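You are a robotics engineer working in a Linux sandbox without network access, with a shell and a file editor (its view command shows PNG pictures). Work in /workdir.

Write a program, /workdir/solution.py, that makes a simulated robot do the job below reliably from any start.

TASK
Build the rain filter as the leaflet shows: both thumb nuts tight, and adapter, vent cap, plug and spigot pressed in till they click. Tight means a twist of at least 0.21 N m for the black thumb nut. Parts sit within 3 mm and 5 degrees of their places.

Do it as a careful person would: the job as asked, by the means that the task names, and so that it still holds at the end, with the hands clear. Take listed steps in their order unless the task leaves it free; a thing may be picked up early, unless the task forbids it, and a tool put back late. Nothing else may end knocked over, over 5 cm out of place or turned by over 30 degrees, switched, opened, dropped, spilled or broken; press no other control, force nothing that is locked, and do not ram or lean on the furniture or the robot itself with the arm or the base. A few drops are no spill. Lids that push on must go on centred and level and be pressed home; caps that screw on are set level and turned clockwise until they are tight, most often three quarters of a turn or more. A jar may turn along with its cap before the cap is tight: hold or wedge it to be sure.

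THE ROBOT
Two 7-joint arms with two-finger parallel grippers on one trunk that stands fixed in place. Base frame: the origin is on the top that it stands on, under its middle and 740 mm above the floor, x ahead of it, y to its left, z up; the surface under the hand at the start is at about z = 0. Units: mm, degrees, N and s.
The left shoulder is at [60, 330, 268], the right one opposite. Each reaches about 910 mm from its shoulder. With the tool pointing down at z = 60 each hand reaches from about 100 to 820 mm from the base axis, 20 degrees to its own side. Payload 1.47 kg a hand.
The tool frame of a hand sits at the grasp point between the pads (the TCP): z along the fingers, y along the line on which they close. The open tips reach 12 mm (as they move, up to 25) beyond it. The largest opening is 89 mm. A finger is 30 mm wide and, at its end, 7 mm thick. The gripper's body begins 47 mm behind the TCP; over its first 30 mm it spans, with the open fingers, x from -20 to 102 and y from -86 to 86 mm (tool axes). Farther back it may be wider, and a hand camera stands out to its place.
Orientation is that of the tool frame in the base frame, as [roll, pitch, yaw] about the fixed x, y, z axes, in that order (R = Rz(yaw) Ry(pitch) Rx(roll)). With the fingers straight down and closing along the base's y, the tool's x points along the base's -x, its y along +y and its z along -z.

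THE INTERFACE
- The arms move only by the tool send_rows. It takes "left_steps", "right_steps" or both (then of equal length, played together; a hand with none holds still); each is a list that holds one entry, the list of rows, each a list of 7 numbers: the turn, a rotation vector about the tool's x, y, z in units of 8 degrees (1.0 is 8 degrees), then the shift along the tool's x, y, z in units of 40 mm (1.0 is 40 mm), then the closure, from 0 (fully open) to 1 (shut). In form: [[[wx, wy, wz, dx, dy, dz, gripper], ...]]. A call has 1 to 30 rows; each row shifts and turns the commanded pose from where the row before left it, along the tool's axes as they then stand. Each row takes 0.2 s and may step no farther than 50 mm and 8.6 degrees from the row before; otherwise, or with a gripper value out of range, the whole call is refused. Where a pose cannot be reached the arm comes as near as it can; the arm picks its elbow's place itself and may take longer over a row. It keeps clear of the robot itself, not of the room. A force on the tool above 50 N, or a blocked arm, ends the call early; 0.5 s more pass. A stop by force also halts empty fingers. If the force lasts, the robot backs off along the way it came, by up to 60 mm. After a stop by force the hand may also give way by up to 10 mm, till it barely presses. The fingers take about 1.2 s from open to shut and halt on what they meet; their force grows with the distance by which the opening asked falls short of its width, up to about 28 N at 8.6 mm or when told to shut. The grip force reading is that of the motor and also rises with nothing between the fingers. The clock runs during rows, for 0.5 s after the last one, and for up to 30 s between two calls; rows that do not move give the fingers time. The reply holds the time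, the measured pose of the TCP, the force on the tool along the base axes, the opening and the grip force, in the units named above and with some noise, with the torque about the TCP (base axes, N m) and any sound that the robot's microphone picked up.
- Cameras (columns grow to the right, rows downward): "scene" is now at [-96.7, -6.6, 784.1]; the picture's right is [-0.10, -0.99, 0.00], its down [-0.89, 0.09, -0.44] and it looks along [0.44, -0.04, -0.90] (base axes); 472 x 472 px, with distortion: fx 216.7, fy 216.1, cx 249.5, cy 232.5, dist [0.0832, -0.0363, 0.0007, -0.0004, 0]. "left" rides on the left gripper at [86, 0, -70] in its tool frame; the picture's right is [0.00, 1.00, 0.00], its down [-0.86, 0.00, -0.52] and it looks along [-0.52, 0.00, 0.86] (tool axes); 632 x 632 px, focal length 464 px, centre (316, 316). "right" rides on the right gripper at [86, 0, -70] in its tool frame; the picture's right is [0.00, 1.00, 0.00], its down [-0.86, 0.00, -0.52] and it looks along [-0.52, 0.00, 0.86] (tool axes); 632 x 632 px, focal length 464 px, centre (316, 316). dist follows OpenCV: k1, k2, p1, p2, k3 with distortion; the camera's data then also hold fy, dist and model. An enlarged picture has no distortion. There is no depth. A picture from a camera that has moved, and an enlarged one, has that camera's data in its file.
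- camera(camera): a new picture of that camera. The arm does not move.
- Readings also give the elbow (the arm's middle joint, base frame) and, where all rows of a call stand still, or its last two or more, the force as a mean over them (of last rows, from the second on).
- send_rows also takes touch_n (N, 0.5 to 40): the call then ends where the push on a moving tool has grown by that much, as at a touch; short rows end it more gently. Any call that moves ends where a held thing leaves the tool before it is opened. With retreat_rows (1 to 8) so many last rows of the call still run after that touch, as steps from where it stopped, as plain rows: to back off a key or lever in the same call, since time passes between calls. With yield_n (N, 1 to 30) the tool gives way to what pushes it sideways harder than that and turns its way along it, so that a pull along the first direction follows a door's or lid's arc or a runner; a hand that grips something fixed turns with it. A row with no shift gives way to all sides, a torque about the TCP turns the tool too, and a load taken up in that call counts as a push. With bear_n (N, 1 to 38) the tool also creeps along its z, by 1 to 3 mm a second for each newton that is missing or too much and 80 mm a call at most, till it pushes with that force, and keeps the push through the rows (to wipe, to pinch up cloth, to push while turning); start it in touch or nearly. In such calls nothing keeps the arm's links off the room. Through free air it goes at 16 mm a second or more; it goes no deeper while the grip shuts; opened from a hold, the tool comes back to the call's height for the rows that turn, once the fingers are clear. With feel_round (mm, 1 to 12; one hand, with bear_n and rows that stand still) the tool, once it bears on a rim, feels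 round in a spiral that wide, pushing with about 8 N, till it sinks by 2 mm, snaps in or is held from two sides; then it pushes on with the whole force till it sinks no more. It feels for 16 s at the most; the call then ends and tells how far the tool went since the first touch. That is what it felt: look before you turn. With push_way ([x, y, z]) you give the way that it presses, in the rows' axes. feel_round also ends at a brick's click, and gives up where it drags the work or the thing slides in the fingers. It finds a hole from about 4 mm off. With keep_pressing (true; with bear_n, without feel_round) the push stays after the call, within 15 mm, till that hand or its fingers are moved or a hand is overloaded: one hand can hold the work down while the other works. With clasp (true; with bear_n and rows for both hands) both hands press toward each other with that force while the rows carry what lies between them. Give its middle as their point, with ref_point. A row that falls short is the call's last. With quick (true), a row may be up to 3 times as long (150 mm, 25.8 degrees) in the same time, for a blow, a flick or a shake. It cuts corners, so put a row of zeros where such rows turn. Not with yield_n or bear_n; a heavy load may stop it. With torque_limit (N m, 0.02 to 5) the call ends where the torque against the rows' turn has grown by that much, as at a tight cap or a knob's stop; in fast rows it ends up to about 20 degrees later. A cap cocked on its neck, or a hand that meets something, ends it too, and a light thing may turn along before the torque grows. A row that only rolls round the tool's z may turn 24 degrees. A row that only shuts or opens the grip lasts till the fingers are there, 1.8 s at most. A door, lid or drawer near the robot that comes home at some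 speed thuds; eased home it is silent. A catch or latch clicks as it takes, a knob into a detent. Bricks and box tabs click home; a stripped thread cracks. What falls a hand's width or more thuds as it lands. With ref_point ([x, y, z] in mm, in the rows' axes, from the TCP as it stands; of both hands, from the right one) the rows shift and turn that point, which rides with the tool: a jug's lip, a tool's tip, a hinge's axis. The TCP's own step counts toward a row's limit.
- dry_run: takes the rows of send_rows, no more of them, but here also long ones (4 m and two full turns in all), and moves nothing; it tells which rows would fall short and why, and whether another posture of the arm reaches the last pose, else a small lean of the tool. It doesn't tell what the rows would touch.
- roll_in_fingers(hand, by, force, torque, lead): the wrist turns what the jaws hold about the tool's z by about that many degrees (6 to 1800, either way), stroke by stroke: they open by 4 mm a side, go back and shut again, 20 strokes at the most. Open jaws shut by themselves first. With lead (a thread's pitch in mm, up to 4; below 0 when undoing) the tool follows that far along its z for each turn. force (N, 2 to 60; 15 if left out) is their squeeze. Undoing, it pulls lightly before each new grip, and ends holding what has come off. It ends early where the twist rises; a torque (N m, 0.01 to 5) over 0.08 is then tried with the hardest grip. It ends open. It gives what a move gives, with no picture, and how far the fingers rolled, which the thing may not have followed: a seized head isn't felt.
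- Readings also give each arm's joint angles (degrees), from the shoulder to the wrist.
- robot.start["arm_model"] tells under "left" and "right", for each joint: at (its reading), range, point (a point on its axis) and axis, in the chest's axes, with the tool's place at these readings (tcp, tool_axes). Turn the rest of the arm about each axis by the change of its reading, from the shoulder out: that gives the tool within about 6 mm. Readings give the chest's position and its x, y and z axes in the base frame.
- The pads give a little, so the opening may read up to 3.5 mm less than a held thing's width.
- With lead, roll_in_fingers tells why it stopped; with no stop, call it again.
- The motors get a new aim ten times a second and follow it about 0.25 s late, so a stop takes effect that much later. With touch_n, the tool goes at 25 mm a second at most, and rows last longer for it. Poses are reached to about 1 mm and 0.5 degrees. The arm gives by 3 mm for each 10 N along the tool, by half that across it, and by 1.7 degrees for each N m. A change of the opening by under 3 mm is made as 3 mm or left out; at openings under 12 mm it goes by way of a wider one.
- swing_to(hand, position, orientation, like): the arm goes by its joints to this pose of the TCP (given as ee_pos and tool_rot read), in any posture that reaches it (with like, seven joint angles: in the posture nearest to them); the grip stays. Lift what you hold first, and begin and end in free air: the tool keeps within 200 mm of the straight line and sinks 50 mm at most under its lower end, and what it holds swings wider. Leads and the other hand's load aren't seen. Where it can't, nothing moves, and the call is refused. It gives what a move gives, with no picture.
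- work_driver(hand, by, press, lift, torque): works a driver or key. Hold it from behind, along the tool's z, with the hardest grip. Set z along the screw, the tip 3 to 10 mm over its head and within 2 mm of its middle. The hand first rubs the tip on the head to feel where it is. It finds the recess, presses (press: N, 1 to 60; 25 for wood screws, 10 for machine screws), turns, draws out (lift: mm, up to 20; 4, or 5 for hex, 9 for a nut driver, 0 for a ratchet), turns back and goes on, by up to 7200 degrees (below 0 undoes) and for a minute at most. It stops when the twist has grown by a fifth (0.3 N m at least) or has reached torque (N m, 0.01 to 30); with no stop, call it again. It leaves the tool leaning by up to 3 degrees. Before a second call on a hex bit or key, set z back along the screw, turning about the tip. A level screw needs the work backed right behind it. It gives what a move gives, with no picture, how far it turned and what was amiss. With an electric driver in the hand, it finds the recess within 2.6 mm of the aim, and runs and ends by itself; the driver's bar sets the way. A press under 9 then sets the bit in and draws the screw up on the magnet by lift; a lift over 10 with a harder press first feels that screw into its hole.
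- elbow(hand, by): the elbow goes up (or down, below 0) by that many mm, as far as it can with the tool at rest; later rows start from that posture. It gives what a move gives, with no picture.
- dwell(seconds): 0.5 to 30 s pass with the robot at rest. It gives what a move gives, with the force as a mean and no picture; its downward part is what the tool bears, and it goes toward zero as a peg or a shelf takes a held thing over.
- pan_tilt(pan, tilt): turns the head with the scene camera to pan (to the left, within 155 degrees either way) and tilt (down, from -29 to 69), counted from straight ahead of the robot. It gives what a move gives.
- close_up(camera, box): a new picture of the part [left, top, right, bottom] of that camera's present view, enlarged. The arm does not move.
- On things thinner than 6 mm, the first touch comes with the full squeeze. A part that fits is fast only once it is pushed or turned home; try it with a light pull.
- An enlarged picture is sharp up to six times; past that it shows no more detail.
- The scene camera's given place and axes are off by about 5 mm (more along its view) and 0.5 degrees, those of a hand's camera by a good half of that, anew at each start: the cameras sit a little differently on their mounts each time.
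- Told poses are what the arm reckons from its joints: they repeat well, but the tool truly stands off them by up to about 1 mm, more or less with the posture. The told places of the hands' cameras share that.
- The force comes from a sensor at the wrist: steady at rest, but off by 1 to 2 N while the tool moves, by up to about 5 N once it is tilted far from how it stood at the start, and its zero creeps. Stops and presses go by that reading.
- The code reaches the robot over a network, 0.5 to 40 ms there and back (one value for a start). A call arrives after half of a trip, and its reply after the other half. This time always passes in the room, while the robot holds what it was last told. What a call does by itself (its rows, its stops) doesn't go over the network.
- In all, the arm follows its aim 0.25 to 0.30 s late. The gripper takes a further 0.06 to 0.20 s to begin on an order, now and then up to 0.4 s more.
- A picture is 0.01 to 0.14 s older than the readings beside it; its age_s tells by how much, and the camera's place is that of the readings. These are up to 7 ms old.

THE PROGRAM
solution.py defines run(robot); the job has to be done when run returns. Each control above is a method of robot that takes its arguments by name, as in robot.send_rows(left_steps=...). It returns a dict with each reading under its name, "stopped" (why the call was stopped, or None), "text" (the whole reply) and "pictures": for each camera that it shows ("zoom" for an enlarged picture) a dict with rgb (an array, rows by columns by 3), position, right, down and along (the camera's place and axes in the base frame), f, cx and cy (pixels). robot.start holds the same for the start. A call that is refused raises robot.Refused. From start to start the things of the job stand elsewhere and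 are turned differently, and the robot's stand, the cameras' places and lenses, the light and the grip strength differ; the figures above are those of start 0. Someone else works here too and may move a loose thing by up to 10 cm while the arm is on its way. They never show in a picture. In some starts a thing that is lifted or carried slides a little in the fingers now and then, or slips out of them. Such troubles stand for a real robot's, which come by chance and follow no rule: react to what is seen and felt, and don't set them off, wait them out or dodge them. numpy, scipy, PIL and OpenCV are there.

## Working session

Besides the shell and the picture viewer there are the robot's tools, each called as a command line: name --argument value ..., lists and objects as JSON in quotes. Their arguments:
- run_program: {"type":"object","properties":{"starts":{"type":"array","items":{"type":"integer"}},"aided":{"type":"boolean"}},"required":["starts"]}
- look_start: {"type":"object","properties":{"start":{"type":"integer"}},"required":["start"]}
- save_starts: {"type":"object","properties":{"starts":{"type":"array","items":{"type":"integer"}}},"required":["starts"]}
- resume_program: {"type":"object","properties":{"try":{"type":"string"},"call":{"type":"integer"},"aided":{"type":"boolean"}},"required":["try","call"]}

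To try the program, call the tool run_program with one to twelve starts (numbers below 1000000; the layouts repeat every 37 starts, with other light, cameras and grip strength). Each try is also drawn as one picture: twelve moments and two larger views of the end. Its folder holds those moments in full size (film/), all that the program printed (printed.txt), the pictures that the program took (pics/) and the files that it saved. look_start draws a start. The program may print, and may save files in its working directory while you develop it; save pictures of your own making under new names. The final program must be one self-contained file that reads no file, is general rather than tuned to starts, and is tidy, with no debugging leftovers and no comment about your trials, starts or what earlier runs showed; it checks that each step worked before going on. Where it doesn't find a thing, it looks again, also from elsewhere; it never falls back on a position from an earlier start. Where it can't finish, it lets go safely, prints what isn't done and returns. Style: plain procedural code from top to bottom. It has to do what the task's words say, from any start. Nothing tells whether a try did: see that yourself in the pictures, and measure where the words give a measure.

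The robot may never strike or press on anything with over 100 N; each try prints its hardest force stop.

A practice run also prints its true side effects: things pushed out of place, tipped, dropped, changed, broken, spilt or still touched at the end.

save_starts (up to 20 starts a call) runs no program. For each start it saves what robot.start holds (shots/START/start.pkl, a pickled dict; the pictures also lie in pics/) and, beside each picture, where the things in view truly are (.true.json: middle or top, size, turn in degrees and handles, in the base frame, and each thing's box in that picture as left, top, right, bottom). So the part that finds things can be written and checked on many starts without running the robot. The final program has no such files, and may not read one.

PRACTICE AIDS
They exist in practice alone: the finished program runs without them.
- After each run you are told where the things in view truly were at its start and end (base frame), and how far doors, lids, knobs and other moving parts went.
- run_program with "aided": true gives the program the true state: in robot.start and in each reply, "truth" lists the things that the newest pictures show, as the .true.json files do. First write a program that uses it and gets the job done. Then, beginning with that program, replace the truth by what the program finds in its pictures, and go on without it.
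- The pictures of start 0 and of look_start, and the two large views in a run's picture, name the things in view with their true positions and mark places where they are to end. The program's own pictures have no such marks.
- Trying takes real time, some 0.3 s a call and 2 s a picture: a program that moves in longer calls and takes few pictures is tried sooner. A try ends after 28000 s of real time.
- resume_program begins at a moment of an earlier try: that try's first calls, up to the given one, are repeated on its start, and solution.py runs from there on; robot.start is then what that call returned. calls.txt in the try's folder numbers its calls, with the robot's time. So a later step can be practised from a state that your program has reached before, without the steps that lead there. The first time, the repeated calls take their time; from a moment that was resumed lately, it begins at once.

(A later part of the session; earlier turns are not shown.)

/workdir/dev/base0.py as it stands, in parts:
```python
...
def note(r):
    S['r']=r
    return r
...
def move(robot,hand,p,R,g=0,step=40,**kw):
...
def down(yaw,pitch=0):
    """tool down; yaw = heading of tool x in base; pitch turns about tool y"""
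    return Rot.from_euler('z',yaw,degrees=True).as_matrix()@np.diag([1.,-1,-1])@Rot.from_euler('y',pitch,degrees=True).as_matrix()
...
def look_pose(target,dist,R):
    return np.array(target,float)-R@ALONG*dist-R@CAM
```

```bash
cd /workdir; cat runs/004_start0/printed.txt | cut -c1-170| head -50; ls runs/004_start0/pics/*.png; cat > dev/mont.py <<'EOF'
import sys
from PIL import Image, ImageDraw
out=sys.argv[1]; cols=int(sys.argv[2]); fs=sys.argv[3:]
import os
sz=int(os.environ.get('SZ',632))
W=Image.new('RGB',(cols*sz,((len(fs)+cols-1)//cols)*sz))
for i,f in enumerate(fs):
    im=Image.open(f).convert('RGB'); k=sz/max(im.size); im=im.resize((int(im.size[0]*k),int(im.size[1]*k)),Image.LANCZOS)
    g=float(os.environ.get('GAM',1))
    if g!=1: im=im.point(lambda v:int(255*(v/255)**g))
    ImageDraw.Draw(im).text((4,4),f[-28:],fill=(255,255,0))
    W.paste(im,((i%cols)*sz,(i//cols)*sz))
W.save(out)
EOF
GAM=0.7 python3 dev/mont.py v/a.png 3 $(ls runs/004_start0/pics/*zoom.png | head -6); GAM=0.7 python3 dev/mont.py v/b.png 3 $(ls runs/004_start0/pics/*zoom.png | tail -n +7| head -6); GAM=0.7 python3 dev/mont.py v/c.png 3 $(ls runs/004_start0/pics/*zoom.png | tail -n +13)
```

```text
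left move [300 330 330] err [-0.1  0.1 -0.8] 0.1 [24.8, -49.7, -15.0, 138.0, -11.3, 90.7, -165.1] t 2.5
right move [317.3 -60.  275.7] err [ 0.1  0.7 -0.3] 0.3 [84.4, 0.1, -49.5, 109.3, 17.0, 96.5, -147.2] t 4.5
right move [317.4  10.  240. ] err [ 1.  -0.6 -0.4] 0.5 [86.2, 14.3, -50.0, 103.3, 28.1, 94.8, -149.7] t 7.0
right move [317.4  10.  205.7] err [-0.8 -0.1  0.3] 0.3 [85.6, 15.6, -48.5, 107.1, 28.7, 89.9, -151.8] t 7.8
right move [316.1   9.9 240. ] err [-0.2  0.3 -0.4] 0.3 [85.3, 13.1, -48.2, 104.0, 27.2, 93.8, -149.2] t 10.0
right move [ 317.4 -130.   240. ] err [ 0.8 -0.5  0.4] 0.2 [84.8, -10.1, -54.4, 121.3, 8.0, 91.0, -149.2] t 11.5
right move [ 317.4 -130.   205.7] err [ 0.5 -0.2  0.4] 0.5 [84.4, -6.7, -55.1, 125.0, 9.8, 86.0, -151.8] t 12.3
right move [ 317.6 -130.1  240. ] err [-1.  -0.1  0.4] 0.1 [83.7, -10.2, -53.1, 121.6, 8.0, 90.9, -148.4] t 14.6
right move [149.8 -60.  240. ] err [-0.2 -0.7  0. ] 0.2 [83.1, -40.8, -3.3, 150.4, -12.8, 69.1, -95.2] t 16.3
right move [149.8 -60.  222.2] err [ 0.6 -0.5 -0.6] 0.4 [82.8, -39.9, -3.7, 152.9, -13.1, 65.8, -95.1] t 17.1
right move [150.5 -60.4 240. ] err [0.1 0.5 0.3] 0.1 [82.9, -40.6, -3.5, 150.2, -12.6, 68.9, -95.7] t 19.4
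right move [305.7 -60.  272.7] err [-0.  -0.5  0.1] 0.5 [77.4, -24.3, -25.3, 130.8, -10.9, 71.9, -122.1] t 20.8
right move [427.3 -60.  285.7] err [0.5 0.3 0.4] 0.2 [63.6, 25.4, -47.0, 81.7, 27.5, 110.5, -162.8] t 23.6
right move [ 327.4 -320.   240. ] err [-0.4  0.6 -0.7] 0.2 [61.0, -22.4, -52.9, 127.6, -10.0, 97.4, -163.5] t 27.5
right move [ 327.4 -320.   165.7] err [ 0.4 -0.6 -0.1] 0.3 [62.4, -15.7, -58.3, 135.7, -9.0, 83.9, -167.9] t 28.6
right move [ 327.9 -320.6  240. ] err [-0.2  0.6  0.2] 0.3 [59.8, -22.7, -51.7, 127.8, -10.2, 97.1, -163.5] t 31.1
right move [ 247. -320.  240.] err [-0.1  0.3  0.1] 0.4 [42.0, -70.4, -24.6, 157.7, -23.1, 91.2, -146.9] t 32.6
right move [ 247.  -320.   164.2] err [-0.2 -0.3  0.8] 0.4 [37.8, -72.5, -32.2, 169.9, -30.6, 81.0, -147.6] t 33.6
right move [ 246.7 -320.1  240. ] err [ 0.2  0.8 -0.5] 0.0 [41.9, -71.2, -24.7, 158.1, -23.1, 90.9, -147.0] t 36.1
right move [ 508.3 -347.   240. ] err [-0.5  0.1 -0.1] 0.4 [76.1, -16.2, -72.3, 119.1, -16.9, 67.1, -168.6] t 38.0
right move [ 508.3 -347.    83.6] err [ 0.6  0.7 -0.3] 0.3 [108.9, -27.3, -109.3, 130.0, -36.7, 46.7, -155.8] t 39.4
right move [ 509.  -346.5  240. ] err [-0.2 -1.2 -0.4] 0.1 [83.6, -25.6, -75.9, 118.7, -26.7, 69.9, -161.4] t 42.3
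right move [116. -49. 240.] err [0.4 0.8 0.6] 0.3 [63.2, -38.9, 12.8, 147.7, 8.6, 70.3, -19.5] t 45.6
right move [116.  -49.  180.2] err [ 0.1 -0.4 -0.1] 0.3 [63.3, -35.3, 14.5, 155.5, 9.8, 59.6, -19.7] t 46.5
right move [116.3 -49.3 240. ] err [-0.1  0.2 -0.1] 0.1 [62.8, -38.8, 13.1, 147.7, 8.8, 70.6, -19.7] t 49.0
right move [  45.  -144.5  240. ] err [0.2 0.2 0.1] 0.3 [71.6, -66.3, 15.6, 159.0, 14.0, 86.4, -12.8] t 50.2
right move [  45.  -144.5  128.5] err [-1.  -0.5 -0.5] 0.6 [75.9, -63.6, 22.3, 176.1, 21.7, 67.7, -12.8] t 51.4
right move [ 300 -330  330] err [-161.3  116.3 -126.8] 56.8 [67.5, -79.5, -8.1, 169.2, -7.7, 90.6, -57.2] t 54.4
left move [402.4 200.  240. ] err [-0.2 -0.2  1.4] 0.5 [37.9, 4.6, -23.2, 109.1, 9.0, 96.4, -167.2] t 56.8
left move [402.4 200.  189.7] err [-0.7  0.9 -0.5] 0.3 [37.0, 8.0, -22.6, 114.1, 10.0, 89.3, -169.2] t 57.8
left move [401.6 200.9 240. ] err [ 0.4 -1.2 -0.7] 0.1 [36.6, 5.3, -22.0, 108.8, 9.2, 96.8, -167.3] t 61.1
left move [322. 200. 240.] err [ 0.  -0.  -0.6] 0.3 [37.9, -37.0, -9.8, 147.1, -6.0, 69.5, -147.8] t 62.6
left move [322.  200.  188.1] err [-0.3  0.9  0.7] 0.4 [37.8, -34.0, -10.6, 153.5, -7.0, 60.6, -147.5] t 63.7
left move [321.7 200.8 240. ] err [-0.2 -0.4 -0.5] 0.1 [38.2, -36.8, -9.8, 146.9, -6.4, 69.9, -147.5] t 66.2
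left move [365. 157. 240.] err [ 0.5 -0.6  0.7] 0.3 [22.0, -23.7, 6.8, 137.7, 3.1, 65.9, -63.4] t 69.1
left move [365.  157.  188.1] err [-0.5  0.3 -0.2] 0.1 [22.0, -20.7, 7.1, 144.4, 3.1, 56.2, -63.0] t 70.1
left move [364.8 157.2 240. ] err [-0.3  0.7 -0.5] 0.1 [22.0, -24.1, 6.6, 138.3, 3.1, 65.6, -63.1] t 72.6
left move [365. 243. 240.] err [ 0.7 -0.3 -0.6] 0.2 [-18.3, -35.6, 28.9, 142.8, 17.4, 70.0, 89.7] t 77.9
left move [365.  243.  188.1] err [-0.8  0.8 -0.1] 0.2 [-18.0, -32.5, 31.4, 149.3, 18.7, 60.8, 89.7] t 79.0
left move [364.3 243.8 240. ] err [ 0.5 -0.7  0.5] 0.0 [-18.1, -35.5, 28.6, 142.7, 17.1, 70.3, 89.8] t 81.5
left move [127.  205.7 240. ] err [-0.5  0.2 -0.6] 0.1 [52.5, -88.2, -0.9, 167.0, 5.1, 93.3, -36.9] t 86.6
left move [127.  205.7 171.4] err [ 0.3 -0.1  0.2] 0.2 [51.9, -97.8, -1.0, 179.9, 5.1, 90.2, -37.5] t 87.6
left move [127.4 205.5 240. ] err [-0.2  0.2  0.8] 0.1 [52.2, -87.7, -0.9, 166.7, 5.2, 93.1, -37.1] t 90.1
left move [280.    8.8 240. ] err [-0.2 -0.6 -1.1] 0.0 [-19.2, -39.5, 61.4, 129.0, 35.3, 75.6, 115.6] t 95.2
left move [280.    8.8 237. ] err [ 0.2 -0.3  1.2] 0.1 [-19.3, -39.5, 61.6, 129.1, 35.3, 75.4, 115.5] t 96.0
runs/004_start0/pics/000_left.png
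runs/004_start0/pics/000_right.png
runs/004_start0/pics/000_scene.png
runs/004_start0/pics/005_right.png
runs/004_start0/pics/006_zoom.png
runs/004_start0/pics/010_right.png
runs/004_start0/pics/011_zoom.png
runs/004_start0/pics/017_right.png
runs/004_start0/pics/018_zoom.png
runs/004_start0/pics/024_right.png
runs/004_start0/pics/025_zoom.png
runs/004_start0/pics/030_right.png
runs/004_start0/pics/031_zoom.png
runs/004_start0/pics/034_right.png
runs/004_start0/pics/035_zoom.png
runs/004_start0/pics/040_right.png
runs/004_start0/pics/041_zoom.png
runs/004_start0/pics/047_right.png
runs/004_start0/pics/048_zoom.png
runs/004_start0/pics/054_right.png
runs/004_start0/pics/055_zoom.png
runs/004_start0/pics/061_right.png
runs/004_start0/pics/062_zoom.png
runs/004_start0/pics/068_right.png
runs/004_start0/pics/069_zoom.png
runs/004_start0/pics/075_left.png
runs/004_start0/pics/076_zoom.png
runs/004_start0/pics/082_left.png
runs/004_start0/pics/083_zoom.png
runs/004_start0/pics/089_left.png
runs/004_start0/pics/090_zoom.png
runs/004_start0/pics/096_left.png
runs/004_start0/pics/097_zoom.png
runs/004_start0/pics/103_left.png
runs/004_start0/pics/104_zoom.png
runs/004_start0/pics/110_left.png
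runs/004_start0/pics/111_zoom.png
```

View /workdir/v/a.png

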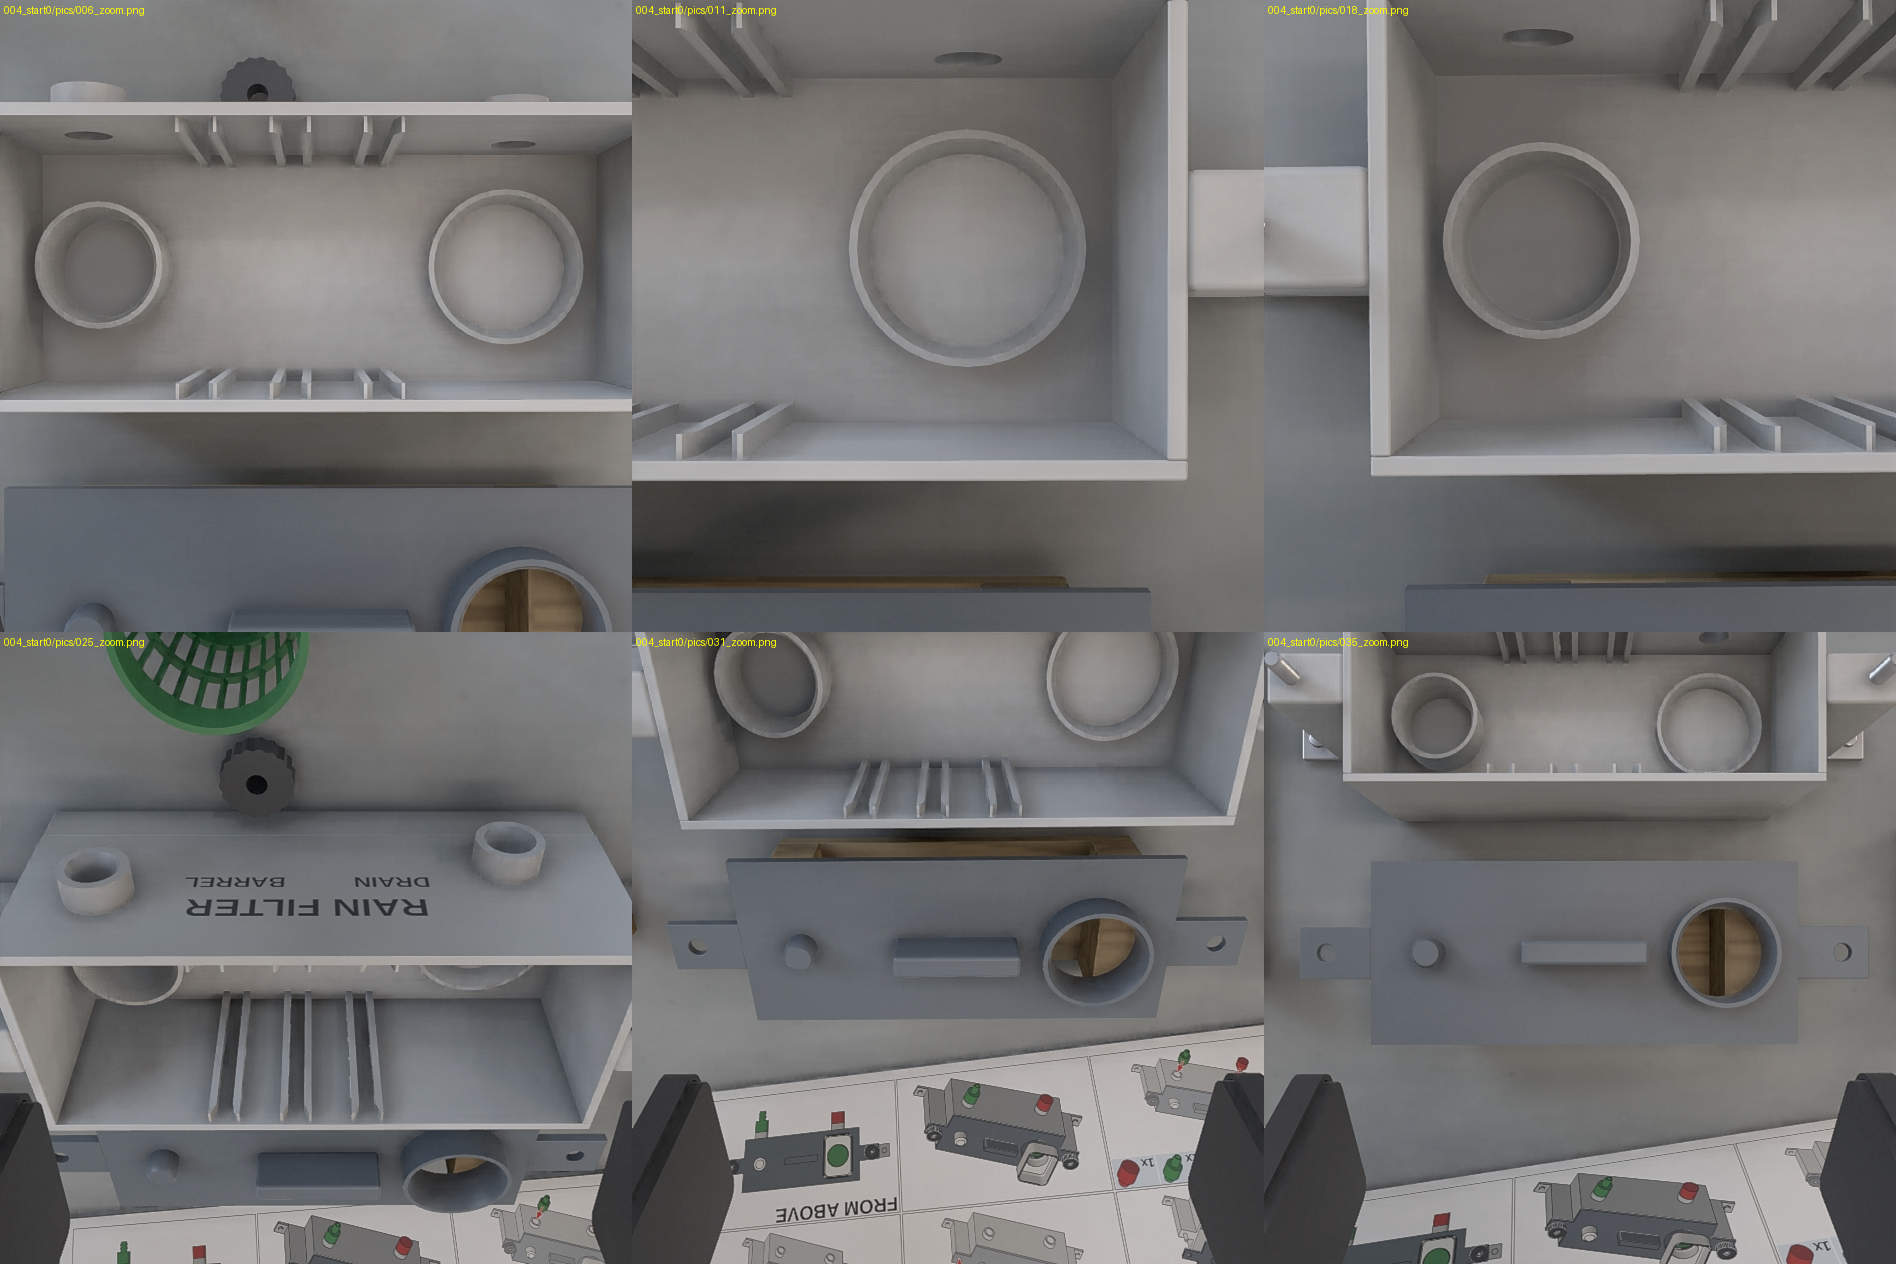

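View /workdir/v/b.png

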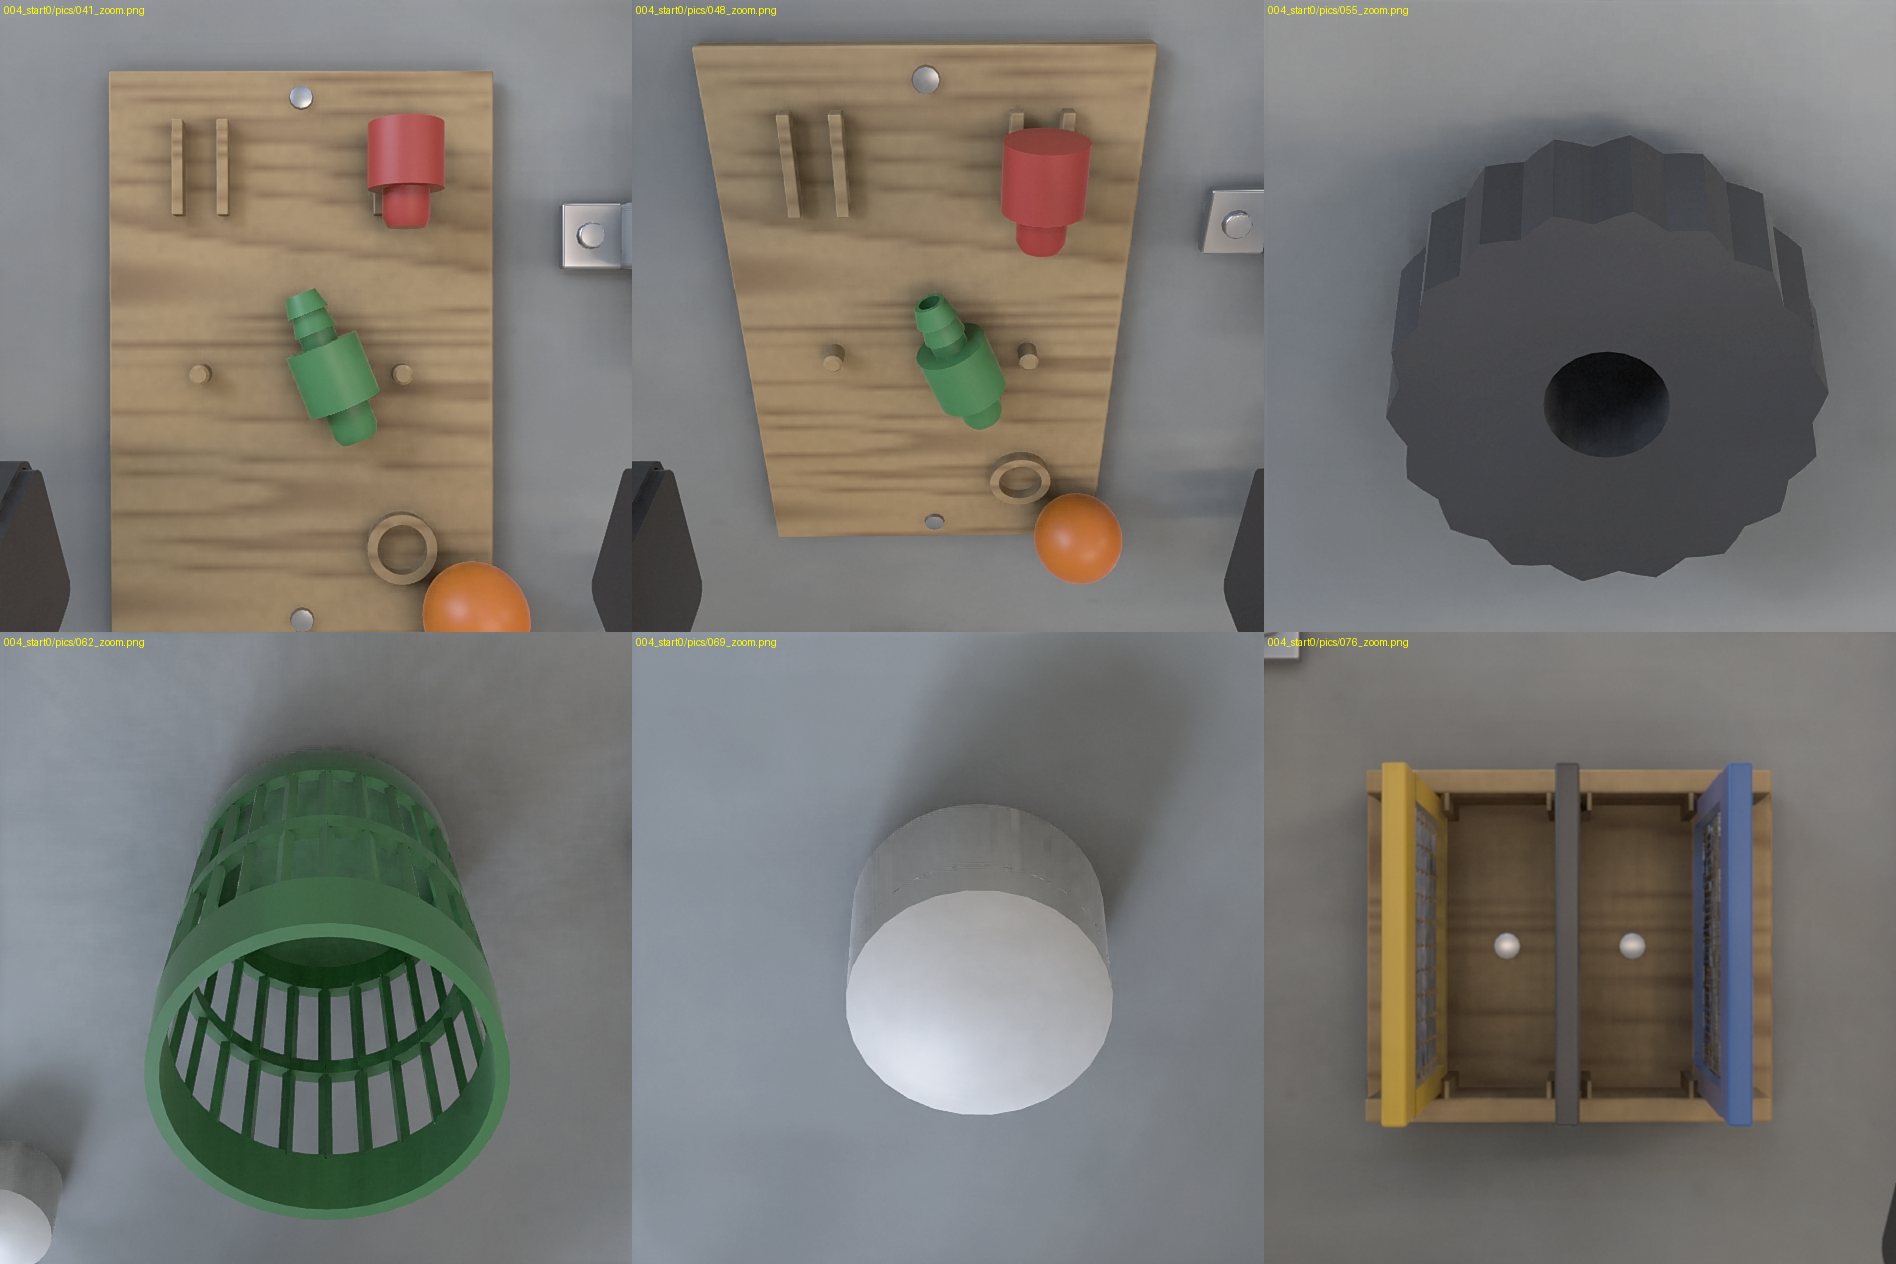

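View /workdir/v/c.png

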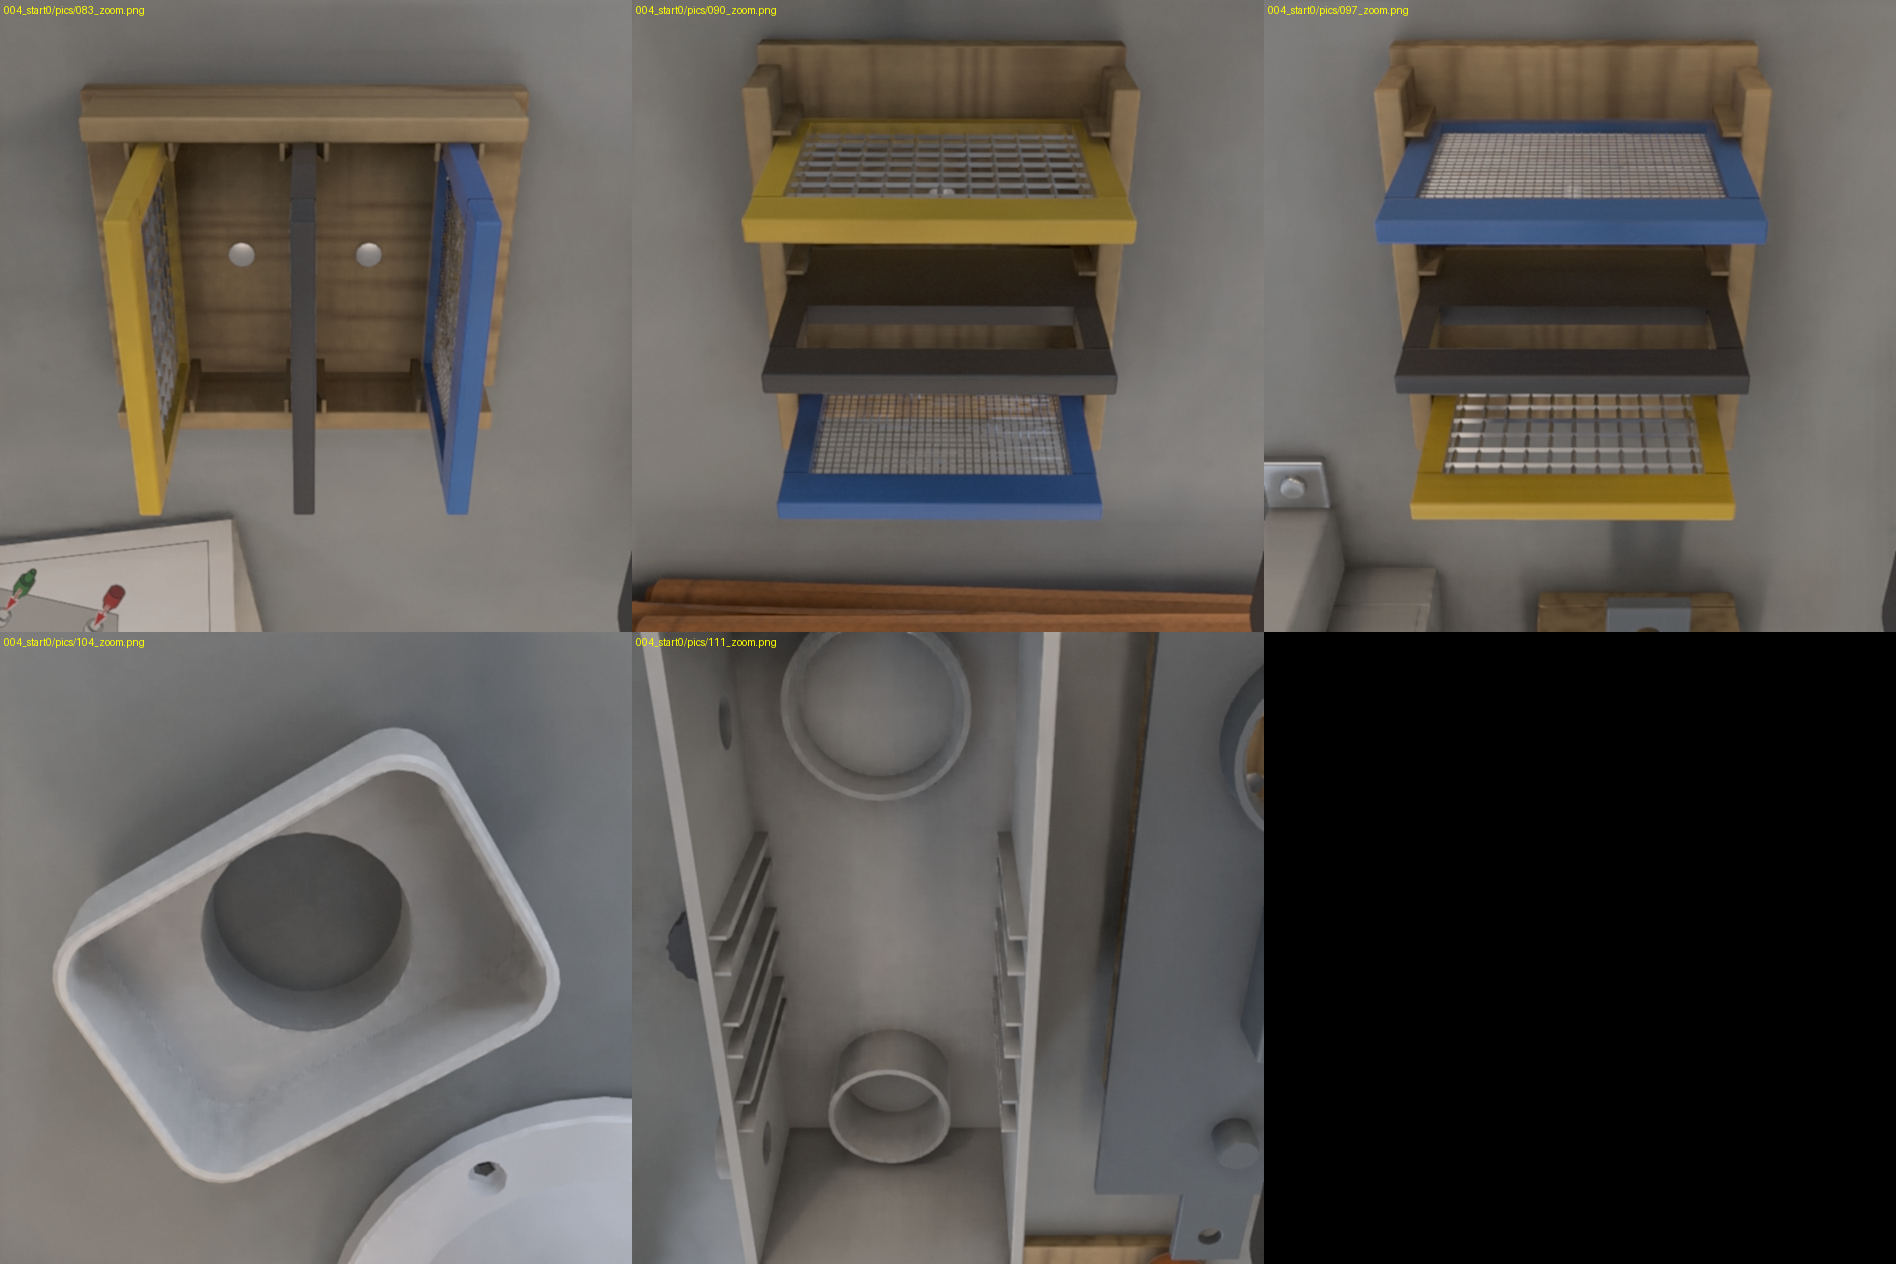

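```bash
cd /workdir; cat > dev/geo.py <<'EOF'
import json,numpy as np,cv2
from PIL import Image
def load(f):
    f=f.replace('.png','').replace('.json','')
    j=json.load(open(f+'.json')); j={k:(np.array(v,float) if isinstance(v,list) else v) for k,v in j.items()}
    j['rgb']=np.array(Image.open(f+'.png').convert('RGB')); return j
def ray(c,u,v):
    d=c['along']+c['right']*(u-c['cx'])/c['f']+c['down']*(v-c['cy'])/c.get('fy',c['f']); return d/np.linalg.norm(d)
def proj(c,P):
    Q=np.asarray(P,float)-c['position']; z=Q@c['along']
    return np.stack([c['cx']+c['f']*(Q@c['right'])/z,c['cy']+c.get('fy',c['f'])*(Q@c['down'])/z],-1)
def onplane(c,u,v,val,ax=2):
    d=ray(c,u,v); return c['position']+d*(val-c['position'][ax])/d[ax]
def tri(obs):
    A=np.zeros((3,3));b=np.zeros(3)
    for c,u,v in obs:
        d=ray(c,u,v);M=np.eye(3)-np.outer(d,d);A+=M;b+=M@c['position']
    P=np.linalg.solve(A,b)
    return np.round(P,1),[np.round(proj(c,P)-[u,v],1).tolist() for c,u,v in obs]
EOF
cat > /tmp/m.py <<'EOF'
import sys; sys.path.insert(0,'dev')
from geo import *
C={n:load(f'runs/004_start0/pics/{n:03d}_zoom') for n in [6,11,18,25,31,35,41,48,55,62,69,76,83,90,97,104,111]}
off={6:(0,0),11:(632,0),18:(1264,0),25:(0,632),31:(632,632),35:(1264,632),41:(0,0),48:(632,0),55:(1264,0),62:(0,632),69:(632,632),76:(1264,632),83:(0,0),90:(632,0),97:(1264,0),104:(0,632),111:(632,632)}
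def T(name,*o): print(name,*tri([(C[n],u-off[n][0],v-off[n][1]) for n,u,v in o]))
def P(name,n,u,v,z,ax=2): print(name,np.round(onplane(C[n],u-off[n][0],v-off[n][1],z,ax),1))
T('far +y corner',(35,1826,780),(31,1234,824),(11,1187,480))
T('far -y corner',(35,1343,780),(31,682,828),(18,1371,475))
T('basket ring',(6,506,267),(11,968,248),(35,1709,725),(111,876,706))
T('ball ring',(6,98,265),(18,1541,240),(35,1434,715),(111,889,1116))
T('lid corner',(35,1371,861),(31,726,859),(18,1406,587))
T('lid corner far',(35,1371,1044),(31,758,1020))
T('lid corner +y',(35,1798,861),(31,1187,857),(11,1150,590))
T('lid hole -',(35,1326,953),(31,697,945),(111,1209,1236))
T('lid hole +',(35,1842,952),(31,1215,942),(25,575,1155))
T('nipple top',(35,1426,952),(31,797,956),(111,1238,1150))
T('collar',(35,1726,952),(31,1098,959))
T('handle',(35,1521,963),(31,893,977),(25,257,1198))
T('handle',(35,1646,963),(31,1020,976),(25,380,1198))
T('port drain outer',(25,510,838),(6,518,95))
T('port barrel outer',(25,93,865),(6,87,86))
T('port drain inner',(11,968,60),(6,513,145),(111,725,723))
T('port barrel inner',(18,1538,37),(6,88,136),(111,767,1143))
T('slot1 far tip',(6,404,392),(25,380,1118),(11,738,447))
T('slot3 far tip',(6,178,392),(25,211,1118),(18,1718,440))
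T('board',(41,110,72),(48,693,47))
T('board',(41,492,72),(48,1157,43))
T('peg',(41,200,374),(48,832,363))
T('peg',(41,403,374),(48,1029,362))
T('ring',(41,402,548),(48,1020,482))
T('rail',(41,177,121),(48,782,116))
T('rail',(41,177,214),(48,794,216))
T('rail',(41,222,121),(48,834,116))
T('boardscrew',(41,301,97),(48,926,80))
T('boardscrew',(41,302,620),(48,934,521))
EOF
python3 /tmp/m.py
```

```text
far +y corner [311.3  54.7  92.8] [[1.0, -0.5], [0.3, -1.8], [-2.2, 4.2]]
far -y corner [ 311.5 -171.2   92.8] [[-0.6, -0.8], [-0.1, -2.0], [1.1, 5.4]]
basket ring [261.2  13.1  26.8] [[-0.3, -3.0], [-3.1, -4.1], [0.1, -2.8], [11.6, -3.5]]
ball ring [ 261.1 -140.4   42.1] [[-0.9, -4.3], [-0.6, -4.2], [-0.4, -3.3], [10.8, -2.5]]
lid corner [ 343.4 -171.7   50.8] [[-0.1, -0.7], [0.2, -1.6], [-0.5, 4.8]]
lid corner far [ 440.4 -170.2   55.4] [[-0.5, -0.0], [0.5, -0.1]]
lid corner +y [343.3  55.2  51.2] [[-0.4, -0.5], [1.2, -2.1], [-1.0, 5.7]]
lid hole - [ 389.8 -195.6   52.8] [[-1.7, -5.6], [-0.7, -4.2], [13.1, -0.5]]
lid hole + [392.   78.3  53. ] [[0.3, -0.0], [0.8, -0.1], [-0.9, -0.2]]
nipple top [ 389.8 -140.2   63. ] [[-1.5, -4.5], [0.2, -5.6], [14.5, 1.3]]
collar [392.   13.1  69.2] [[0.1, -0.0], [-0.0, -0.0]]
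handle [397.7 -89.9  75.1] [[-0.6, 0.6], [1.2, -1.2], [-0.6, 0.8]]
handle [397.6 -26.9  75.1] [[1.9, 0.4], [-0.7, -1.0], [-1.1, 0.5]]
port drain outer [200.5  12.9  43.9] [[2.4, 0.1], [-2.4, 0.4]]
port barrel outer [ 201.5 -139.3   60.3] [[-1.1, 0.1], [1.1, 0.2]]
port drain inner [217.5  12.6  44.9] [[-3.5, -7.2], [2.3, -3.5], [10.1, -1.0]]
port barrel inner [ 216.5 -139.9   58.2] [[0.8, -6.3], [-0.2, -5.5], [9.0, -0.9]]
slot1 far tip [304.6 -32.4  92.7] [[0.0, -0.1], [2.1, -0.7], [-4.8, 1.6]]
slot3 far tip [ 304.6 -103.5   92.6] [[-1.3, -0.7], [-1.3, -0.7], [4.9, 2.4]]
board [ 204.6 -394.7    6.5] [[-0.1, -0.0], [0.1, -0.0]]
board [ 204.1 -257.4    5.8] [[0.9, -0.1], [-1.2, 0.0]]
peg [ 311.8 -361.2   16.2] [[-0.7, -0.0], [0.7, -0.1]]
peg [ 311.8 -290.6   16.4] [[0.6, -0.0], [-0.6, -0.0]]
ring [ 372.9 -290.5   13.9] [[0.4, 0.0], [-0.4, -0.0]]
rail [ 223.5 -369.6   12.3] [[-0.0, -0.0], [0.0, -0.0]]
rail [ 256.1 -369.6   12.6] [[0.0, 0.0], [-0.0, -0.0]]
rail [ 223.6 -353.8   12.5] [[-0.1, -0.0], [0.1, -0.0]]
boardscrew [ 214.  -326.1    8.4] [[0.5, 0.0], [-0.6, -0.0]]
boardscrew [ 400.4 -325.8    8.7] [[-0.1, 0.0], [0.1, -0.0]]
```

```bash
cd /workdir; cat dev/base0.py > solution.py; cat >> solution.py <<'EOF'
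import json
def run(robot):
    note(robot.start)
    r=move(robot,'left',[330,330,330],down(180))
    # small-move behaviour
    for i in range(4):
        r=note(robot.send_rows(right_steps=[[[0,0,0,0,0,0,0]]])); print('zero',r['right_ee_pos'],r['right_tool_rot'],r['time_s'])
    for i in range(4):
        r=note(robot.send_rows(right_steps=[[[0,0,0,0.5/40,0,0,0]]])); print('0.5',r['right_ee_pos'],r['right_tool_rot'],r['time_s'])
    for i in range(4):
        r=note(robot.send_rows(right_steps=[[[0,0,0,10/40*(-1)**i,0,0,0]]])); print('10',r['right_ee_pos'],r['right_tool_rot'],r['time_s'])
        r=note(robot.dwell(seconds=0.5)); print('  dwell',r['right_ee_pos'],r['right_tool_rot'],r['time_s'])
        r=note(robot.dwell(seconds=1)); print('  dwell',r['right_ee_pos'],r['right_tool_rot'],r['time_s'])
    print(robot.dry_run(right_steps=[[[0,0,0,8,0,0,0],[0,0,0,0,3,0,0],[0,0,0,0,10,0,0]]]))
    print(robot.dry_run(right_steps=[[[0,0,0,0,1,0,0]]]))
    move(robot,'right',[330,-150,260],down(90))
    R=down(90,-59)
    print(R@ALONG)
    move(robot,'left',look_pose([330,-150,310],330,R),R)
    log=[]
    def snap():
        r=note(robot.dwell(seconds=1))
        robot.close_up(camera='left',box=[116,116,516,516]); robot.camera(camera='right')
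        log.append([r['right_ee_pos'],r['right_tool_rot'],r['right_grip_width']]); print(log[-1],r['right_grasp_force'])
    for g in [0,0.25,0.5,0.75,1]:
        r=note(robot.send_rows(right_steps=[[[0,0,0,0,0,0,g]]])); print(r['text'] if g==0.5 else r['time_s'])
        snap()
    move(robot,'right',[330,-150,260],down(180),1); snap()
    move(robot,'right',[330,-150,260],down(180),0); snap()
    move(robot,'right',[330,-150,260],down(270),0); snap()
    json.dump(log,open('log.json','w'))
    r=robot.swing_to(hand='right',position=[300,-330,330],orientation=[180,0,180]); print(r['text'])
EOF
```

```text
(no output)
```

run_program --starts '[0]'

```text
start 0: the program ran to its end; ended at 58 s after 58 calls; force stops 0; side effects: none; picture: runs/005_start0/film.png
truly, at the start (base frame, mm): weir plate middle [365.0, 200.0, 44.0], turned -90.0 degrees; coarse screen middle [365.0, 158.0, 44.0], turned -90.0 degrees; fine screen middle [365.0, 242.0, 44.0], turned -90.0 degrees; leaf basket middle [116.0, -92.0, 36.0], turned 15.0 degrees; float ball middle [392.0, -268.0, 26.0], turned -138.0 degrees; filter lid middle [390.0, -60.0, 64.0], turned -90.0 degrees; black thumb nut middle [510.0, -347.0, 8.0], turned 134.0 degrees; black thumb nut middle [190.0, -85.0, 8.0], turned -107.0 degrees; downspout adapter middle [127.0, 223.0, 22.0], turned -59.0 degrees; vent cap middle [45.0, -172.0, 10.0], turned -71.0 degrees; drain plug middle [242.0, -292.0, 25.0], turned -90.0 degrees; hose spigot middle [307.0, -318.0, 21.0], turned -68.0 degrees; filter leaflet middle [607.0, -22.0, 133.0], turned -81.0 degrees; cracked roller middle [245.0, -550.0, 20.0], turned -90.0 degrees
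truly, at the end (base frame, mm): weir plate middle [365.0, 200.0, 44.0], turned -90.0 degrees; coarse screen middle [365.0, 158.0, 44.0], turned -90.0 degrees; fine screen middle [365.0, 242.0, 44.0], turned -90.0 degrees; leaf basket middle [116.0, -92.0, 36.0], turned 15.0 degrees; float ball middle [392.0, -268.0, 26.0], turned -138.0 degrees; filter lid middle [390.0, -60.0, 64.0], turned -90.0 degrees; black thumb nut middle [510.0, -347.0, 8.0], turned 134.0 degrees; black thumb nut middle [190.0, -85.0, 8.0], turned -107.0 degrees; downspout adapter middle [127.0, 223.0, 22.0], turned -59.0 degrees; vent cap middle [45.0, -172.0, 10.0], turned -71.0 degrees; drain plug middle [242.0, -292.0, 25.0], turned -90.0 degrees; hose spigot middle [307.0, -318.0, 21.0], turned -68.0 degrees; cracked roller middle [245.0, -550.0, 20.0], turned -90.0 degrees; filter leaflet middle [607.0, -22.0, 133.0], turned -81.0 degrees; brass thumb nut middle [250.0, -685.0, 113.0], turned -90.0 degrees; steel roller middle [250.0, -685.0, 78.0], turned 90.0 degrees
00916e+00  1.11671219e-03]
left move [330.   75.7 347.3] err [-2.2 23.7 -1.4] 9.9 [115.0, -115.8, -48.2, 150.0, -65.4, 78.2, -175.3] t 29.2
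30.0
[[330.4, -150.1, 260.8], [-180.0, 0.0, 90.0], 88.8] 0.1
32.9
[[330.4, -150.1, 260.7], [-180.0, 0.0, 90.0], 66.8] 0.0
time_s: 35.5
left_ee_pos: [327.7, 99.3, 345.9]
left_tool_rot: [-173.0, 54.2, 103.6]
left_force: [0.3, 0.1, -0.4]
left_mean force: [0.16, 0.21, -0.38]
left_ft_torque: [-0.06, 0.02, -0.04]
left_grip_width: 88.8
left_grasp_force: 0.1
left_joint angles: [115.1, -115.8, -48.2, 149.9, -65.4, 78.2, -175.3]
left_elbow: [214.1, 566.1, 171.8]
right_ee_pos: [330.4, -150.0, 260.7]
right_tool_rot: [-180.0, 0.0, 90.0]
right_force: [0.0, 0.0, 0.1]
right_mean force: [0.03, 0.03, 0.15]
right_ft_torque: [0.0, 0.0, -0.01]
right_grip_width: 44.8
right_grasp_force: 0.0
right_joint angles: [48.4, -30.5, -12.3, 139.1, -6.6, 71.0, -50.1]
right_elbow: [-1.1, -416.0, 545.8]
right joints allow a turn about the tool's z of: [280.0, -200.0]
chest position: [0.1, 0.1, 268.0]
chest axes: [[1.0, 0.0, 0.0], [0.0, 1.0, 0.0], [0.0, 0.0, 1.0]]
head pan, tilt: [-5.8, 63.8]
[[330.4, -150.0, 260.7], [-180.0, 0.0, 90.0], 44.8] 0.1
38.2
[[330.4, -150.1, 260.7], [-180.0, 0.0, 90.0], 22.0] 0.1
40.9
[[330.4, -150.1, 260.6], [-180.0, 0.0, 90.0], 0.0] 23.1
right move [ 330 -150  260] err [ 0.6 -0.5 -0.3] 0.1 [67.6, -34.3, -27.9, 138.8, -16.0, 72.9, -131.2] t 45.4
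[[330.4, -150.4, 259.7], [179.9, 0.0, 179.9], 0.0] 23.1
right move [ 330 -150  260] err [ 0.5  0.5 -0.2] 0.2 [67.6, -34.1, -27.8, 138.8, -15.8, 72.8, -131.0] t 48.2
[[330.5, -149.5, 259.9], [179.9, 0.0, 179.8], 88.8] 0.1
right move [ 330 -150  260] err [-0.9 -0.4 -0.1] 0.3 [134.6, -89.2, -48.7, 131.7, -58.9, 119.1, -175.3] t 53.5
[[329.1, -150.4, 260.0], [179.9, -0.2, -89.8], 88.8] 0.1
time_s: 57.7
left_ee_pos: [327.8, 99.3, 345.9]
left_tool_rot: [-173.0, 54.2, 103.6]
left_force: [0.1, 0.4, -0.2]
left_ft_torque: [-0.05, 0.01, -0.02]
left_grip_width: 88.8
left_grasp_force: 0.1
left_joint angles: [115.1, -115.8, -48.2, 149.9, -65.4, 78.2, -175.3]
left_elbow: [214.1, 566.1, 171.8]
right_ee_pos: [300.4, -329.9, 330.6]
right_tool_rot: [-179.8, 0.0, -179.8]
right_force: [0.0, 0.0, 0.2]
right_ft_torque: [0.0, 0.0, 0.0]
right_grip_width: 88.8
right_grasp_force: 0.1
right_joint angles: [89.1, -79.4, -34.9, 132.7, -39.7, 118.1, -119.6]
right_elbow: [86.0, -609.8, 364.1]
chest position: [0.1, 0.1, 268.0]
chest axes: [[1.0, 0.0, 0.0], [0.0, 1.0, 0.0], [0.0, 0.0, 1.0]]
head pan, tilt: [-5.8, 63.8]
```

```bash
cd /workdir; head -30 runs/005_start0/printed.txt | cut -c1-900; GAM=0.6 python3 dev/mont.py v/a.png 4 $(ls runs/005_start0/pics/*zoom.png); SZ=380 GAM=0.6 python3 dev/mont.py v/b.png 5 $(ls runs/005_start0/pics/0[1-9]*right.png | head -5)
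```

```text
left move [330 330 330] err [ 1.6 -0.6  0.3] 0.1 [20.0, -42.2, -13.2, 134.6, -8.9, 87.0, -169.3] t 3.2
zero [338.9, -315.3, 372.3] [-180.0, -0.1, -179.9] 3.9
zero [338.9, -315.2, 372.3] [-179.9, -0.1, -179.9] 4.7
zero [338.9, -315.2, 372.3] [-179.9, -0.1, -179.9] 5.5
zero [338.9, -315.2, 372.3] [-179.9, -0.1, -179.9] 6.2
0.5 [338.9, -315.2, 372.3] [-179.9, -0.1, -179.9] 7.0
0.5 [337.5, -314.8, 372.2] [-179.9, -0.1, -179.9] 7.7
0.5 [337.6, -314.8, 372.2] [-179.9, -0.1, -179.9] 8.5
0.5 [336.6, -314.9, 372.3] [-179.9, 0.0, -179.9] 9.2
10 [326.6, -315.3, 371.9] [-179.9, 0.0, -179.9] 10.0
  dwell [326.9, -315.2, 372.0] [-179.9, -0.1, -179.9] 11.0
  dwell [326.8, -315.2, 372.0] [-179.9, -0.1, -179.9] 12.5
10 [336.7, -314.9, 372.1] [-179.9, -0.1, -179.9] 13.2
  dwell [336.6, -314.9, 372.1] [-180.0, -0.1, -179.9] 14.2
  dwell [336.6, -314.9, 372.2] [-179.9, -0.1, -179.9] 15.8
10 [327.2, -315.1, 372.0] [-179.9, 0.0, -179.9] 16.5
  dwell [327.4, -315.1, 372.2] [-179.9, -0.1, -179.9] 17.5
  dwell [327.3, -315.1, 372.2] [-179.9, -0.1, -179.9] 19.0
10 [336.6, -314.9, 372.0] [-179.9, -0.1, -179.9] 19.8
  dwell [336.5, -314.9, 372.0] [-179.9, -0.1, -179.9] 20.8
  dwell [336.5, -314.9, 372.0] [-179.9, -0.1, -179.9] 22.3
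{'stopped': None, 'text': "right hand would fall short: row 3 (row 3: the arm would meet the robot's body; short by 236.0 mm and 0.0 degrees; no clear posture reaches the last pose from here)", 'right hand would fall short': "row 3 (row 3: the arm would meet the robot's body; short by 236.0 mm and 0.0 degrees; no clear posture reaches the last pose from here)", 'pictures': {}}
{'stopped': None, 'text': 'every row is in reach', 'every row is in reach': '', 'pictures': {}}
right move [ 330 -150  260] err [0.2 0.  0.5] 0.2 [48.4, -30.5, -12.3, 139.1, -6.5, 71.1, -49.9] t 25.2
[-2.22046638e-16 -1.00000916e+00  1.11671219e-03]
left move [330.   75.7 347.3] err [-2.2 23.7 -1.4] 9.9 [115.0, -115.8, -48.2, 150.0, -65.4, 78.2, -175.3] t 29.2
30.0
[[330.4, -150.1, 260.8], [-180.0, 0.0, 90.0], 88.8] 0.1
32.9
[[330.4, -150.1, 260.7], [-180.0, 0.0, 90.0], 66.8] 0.0
```

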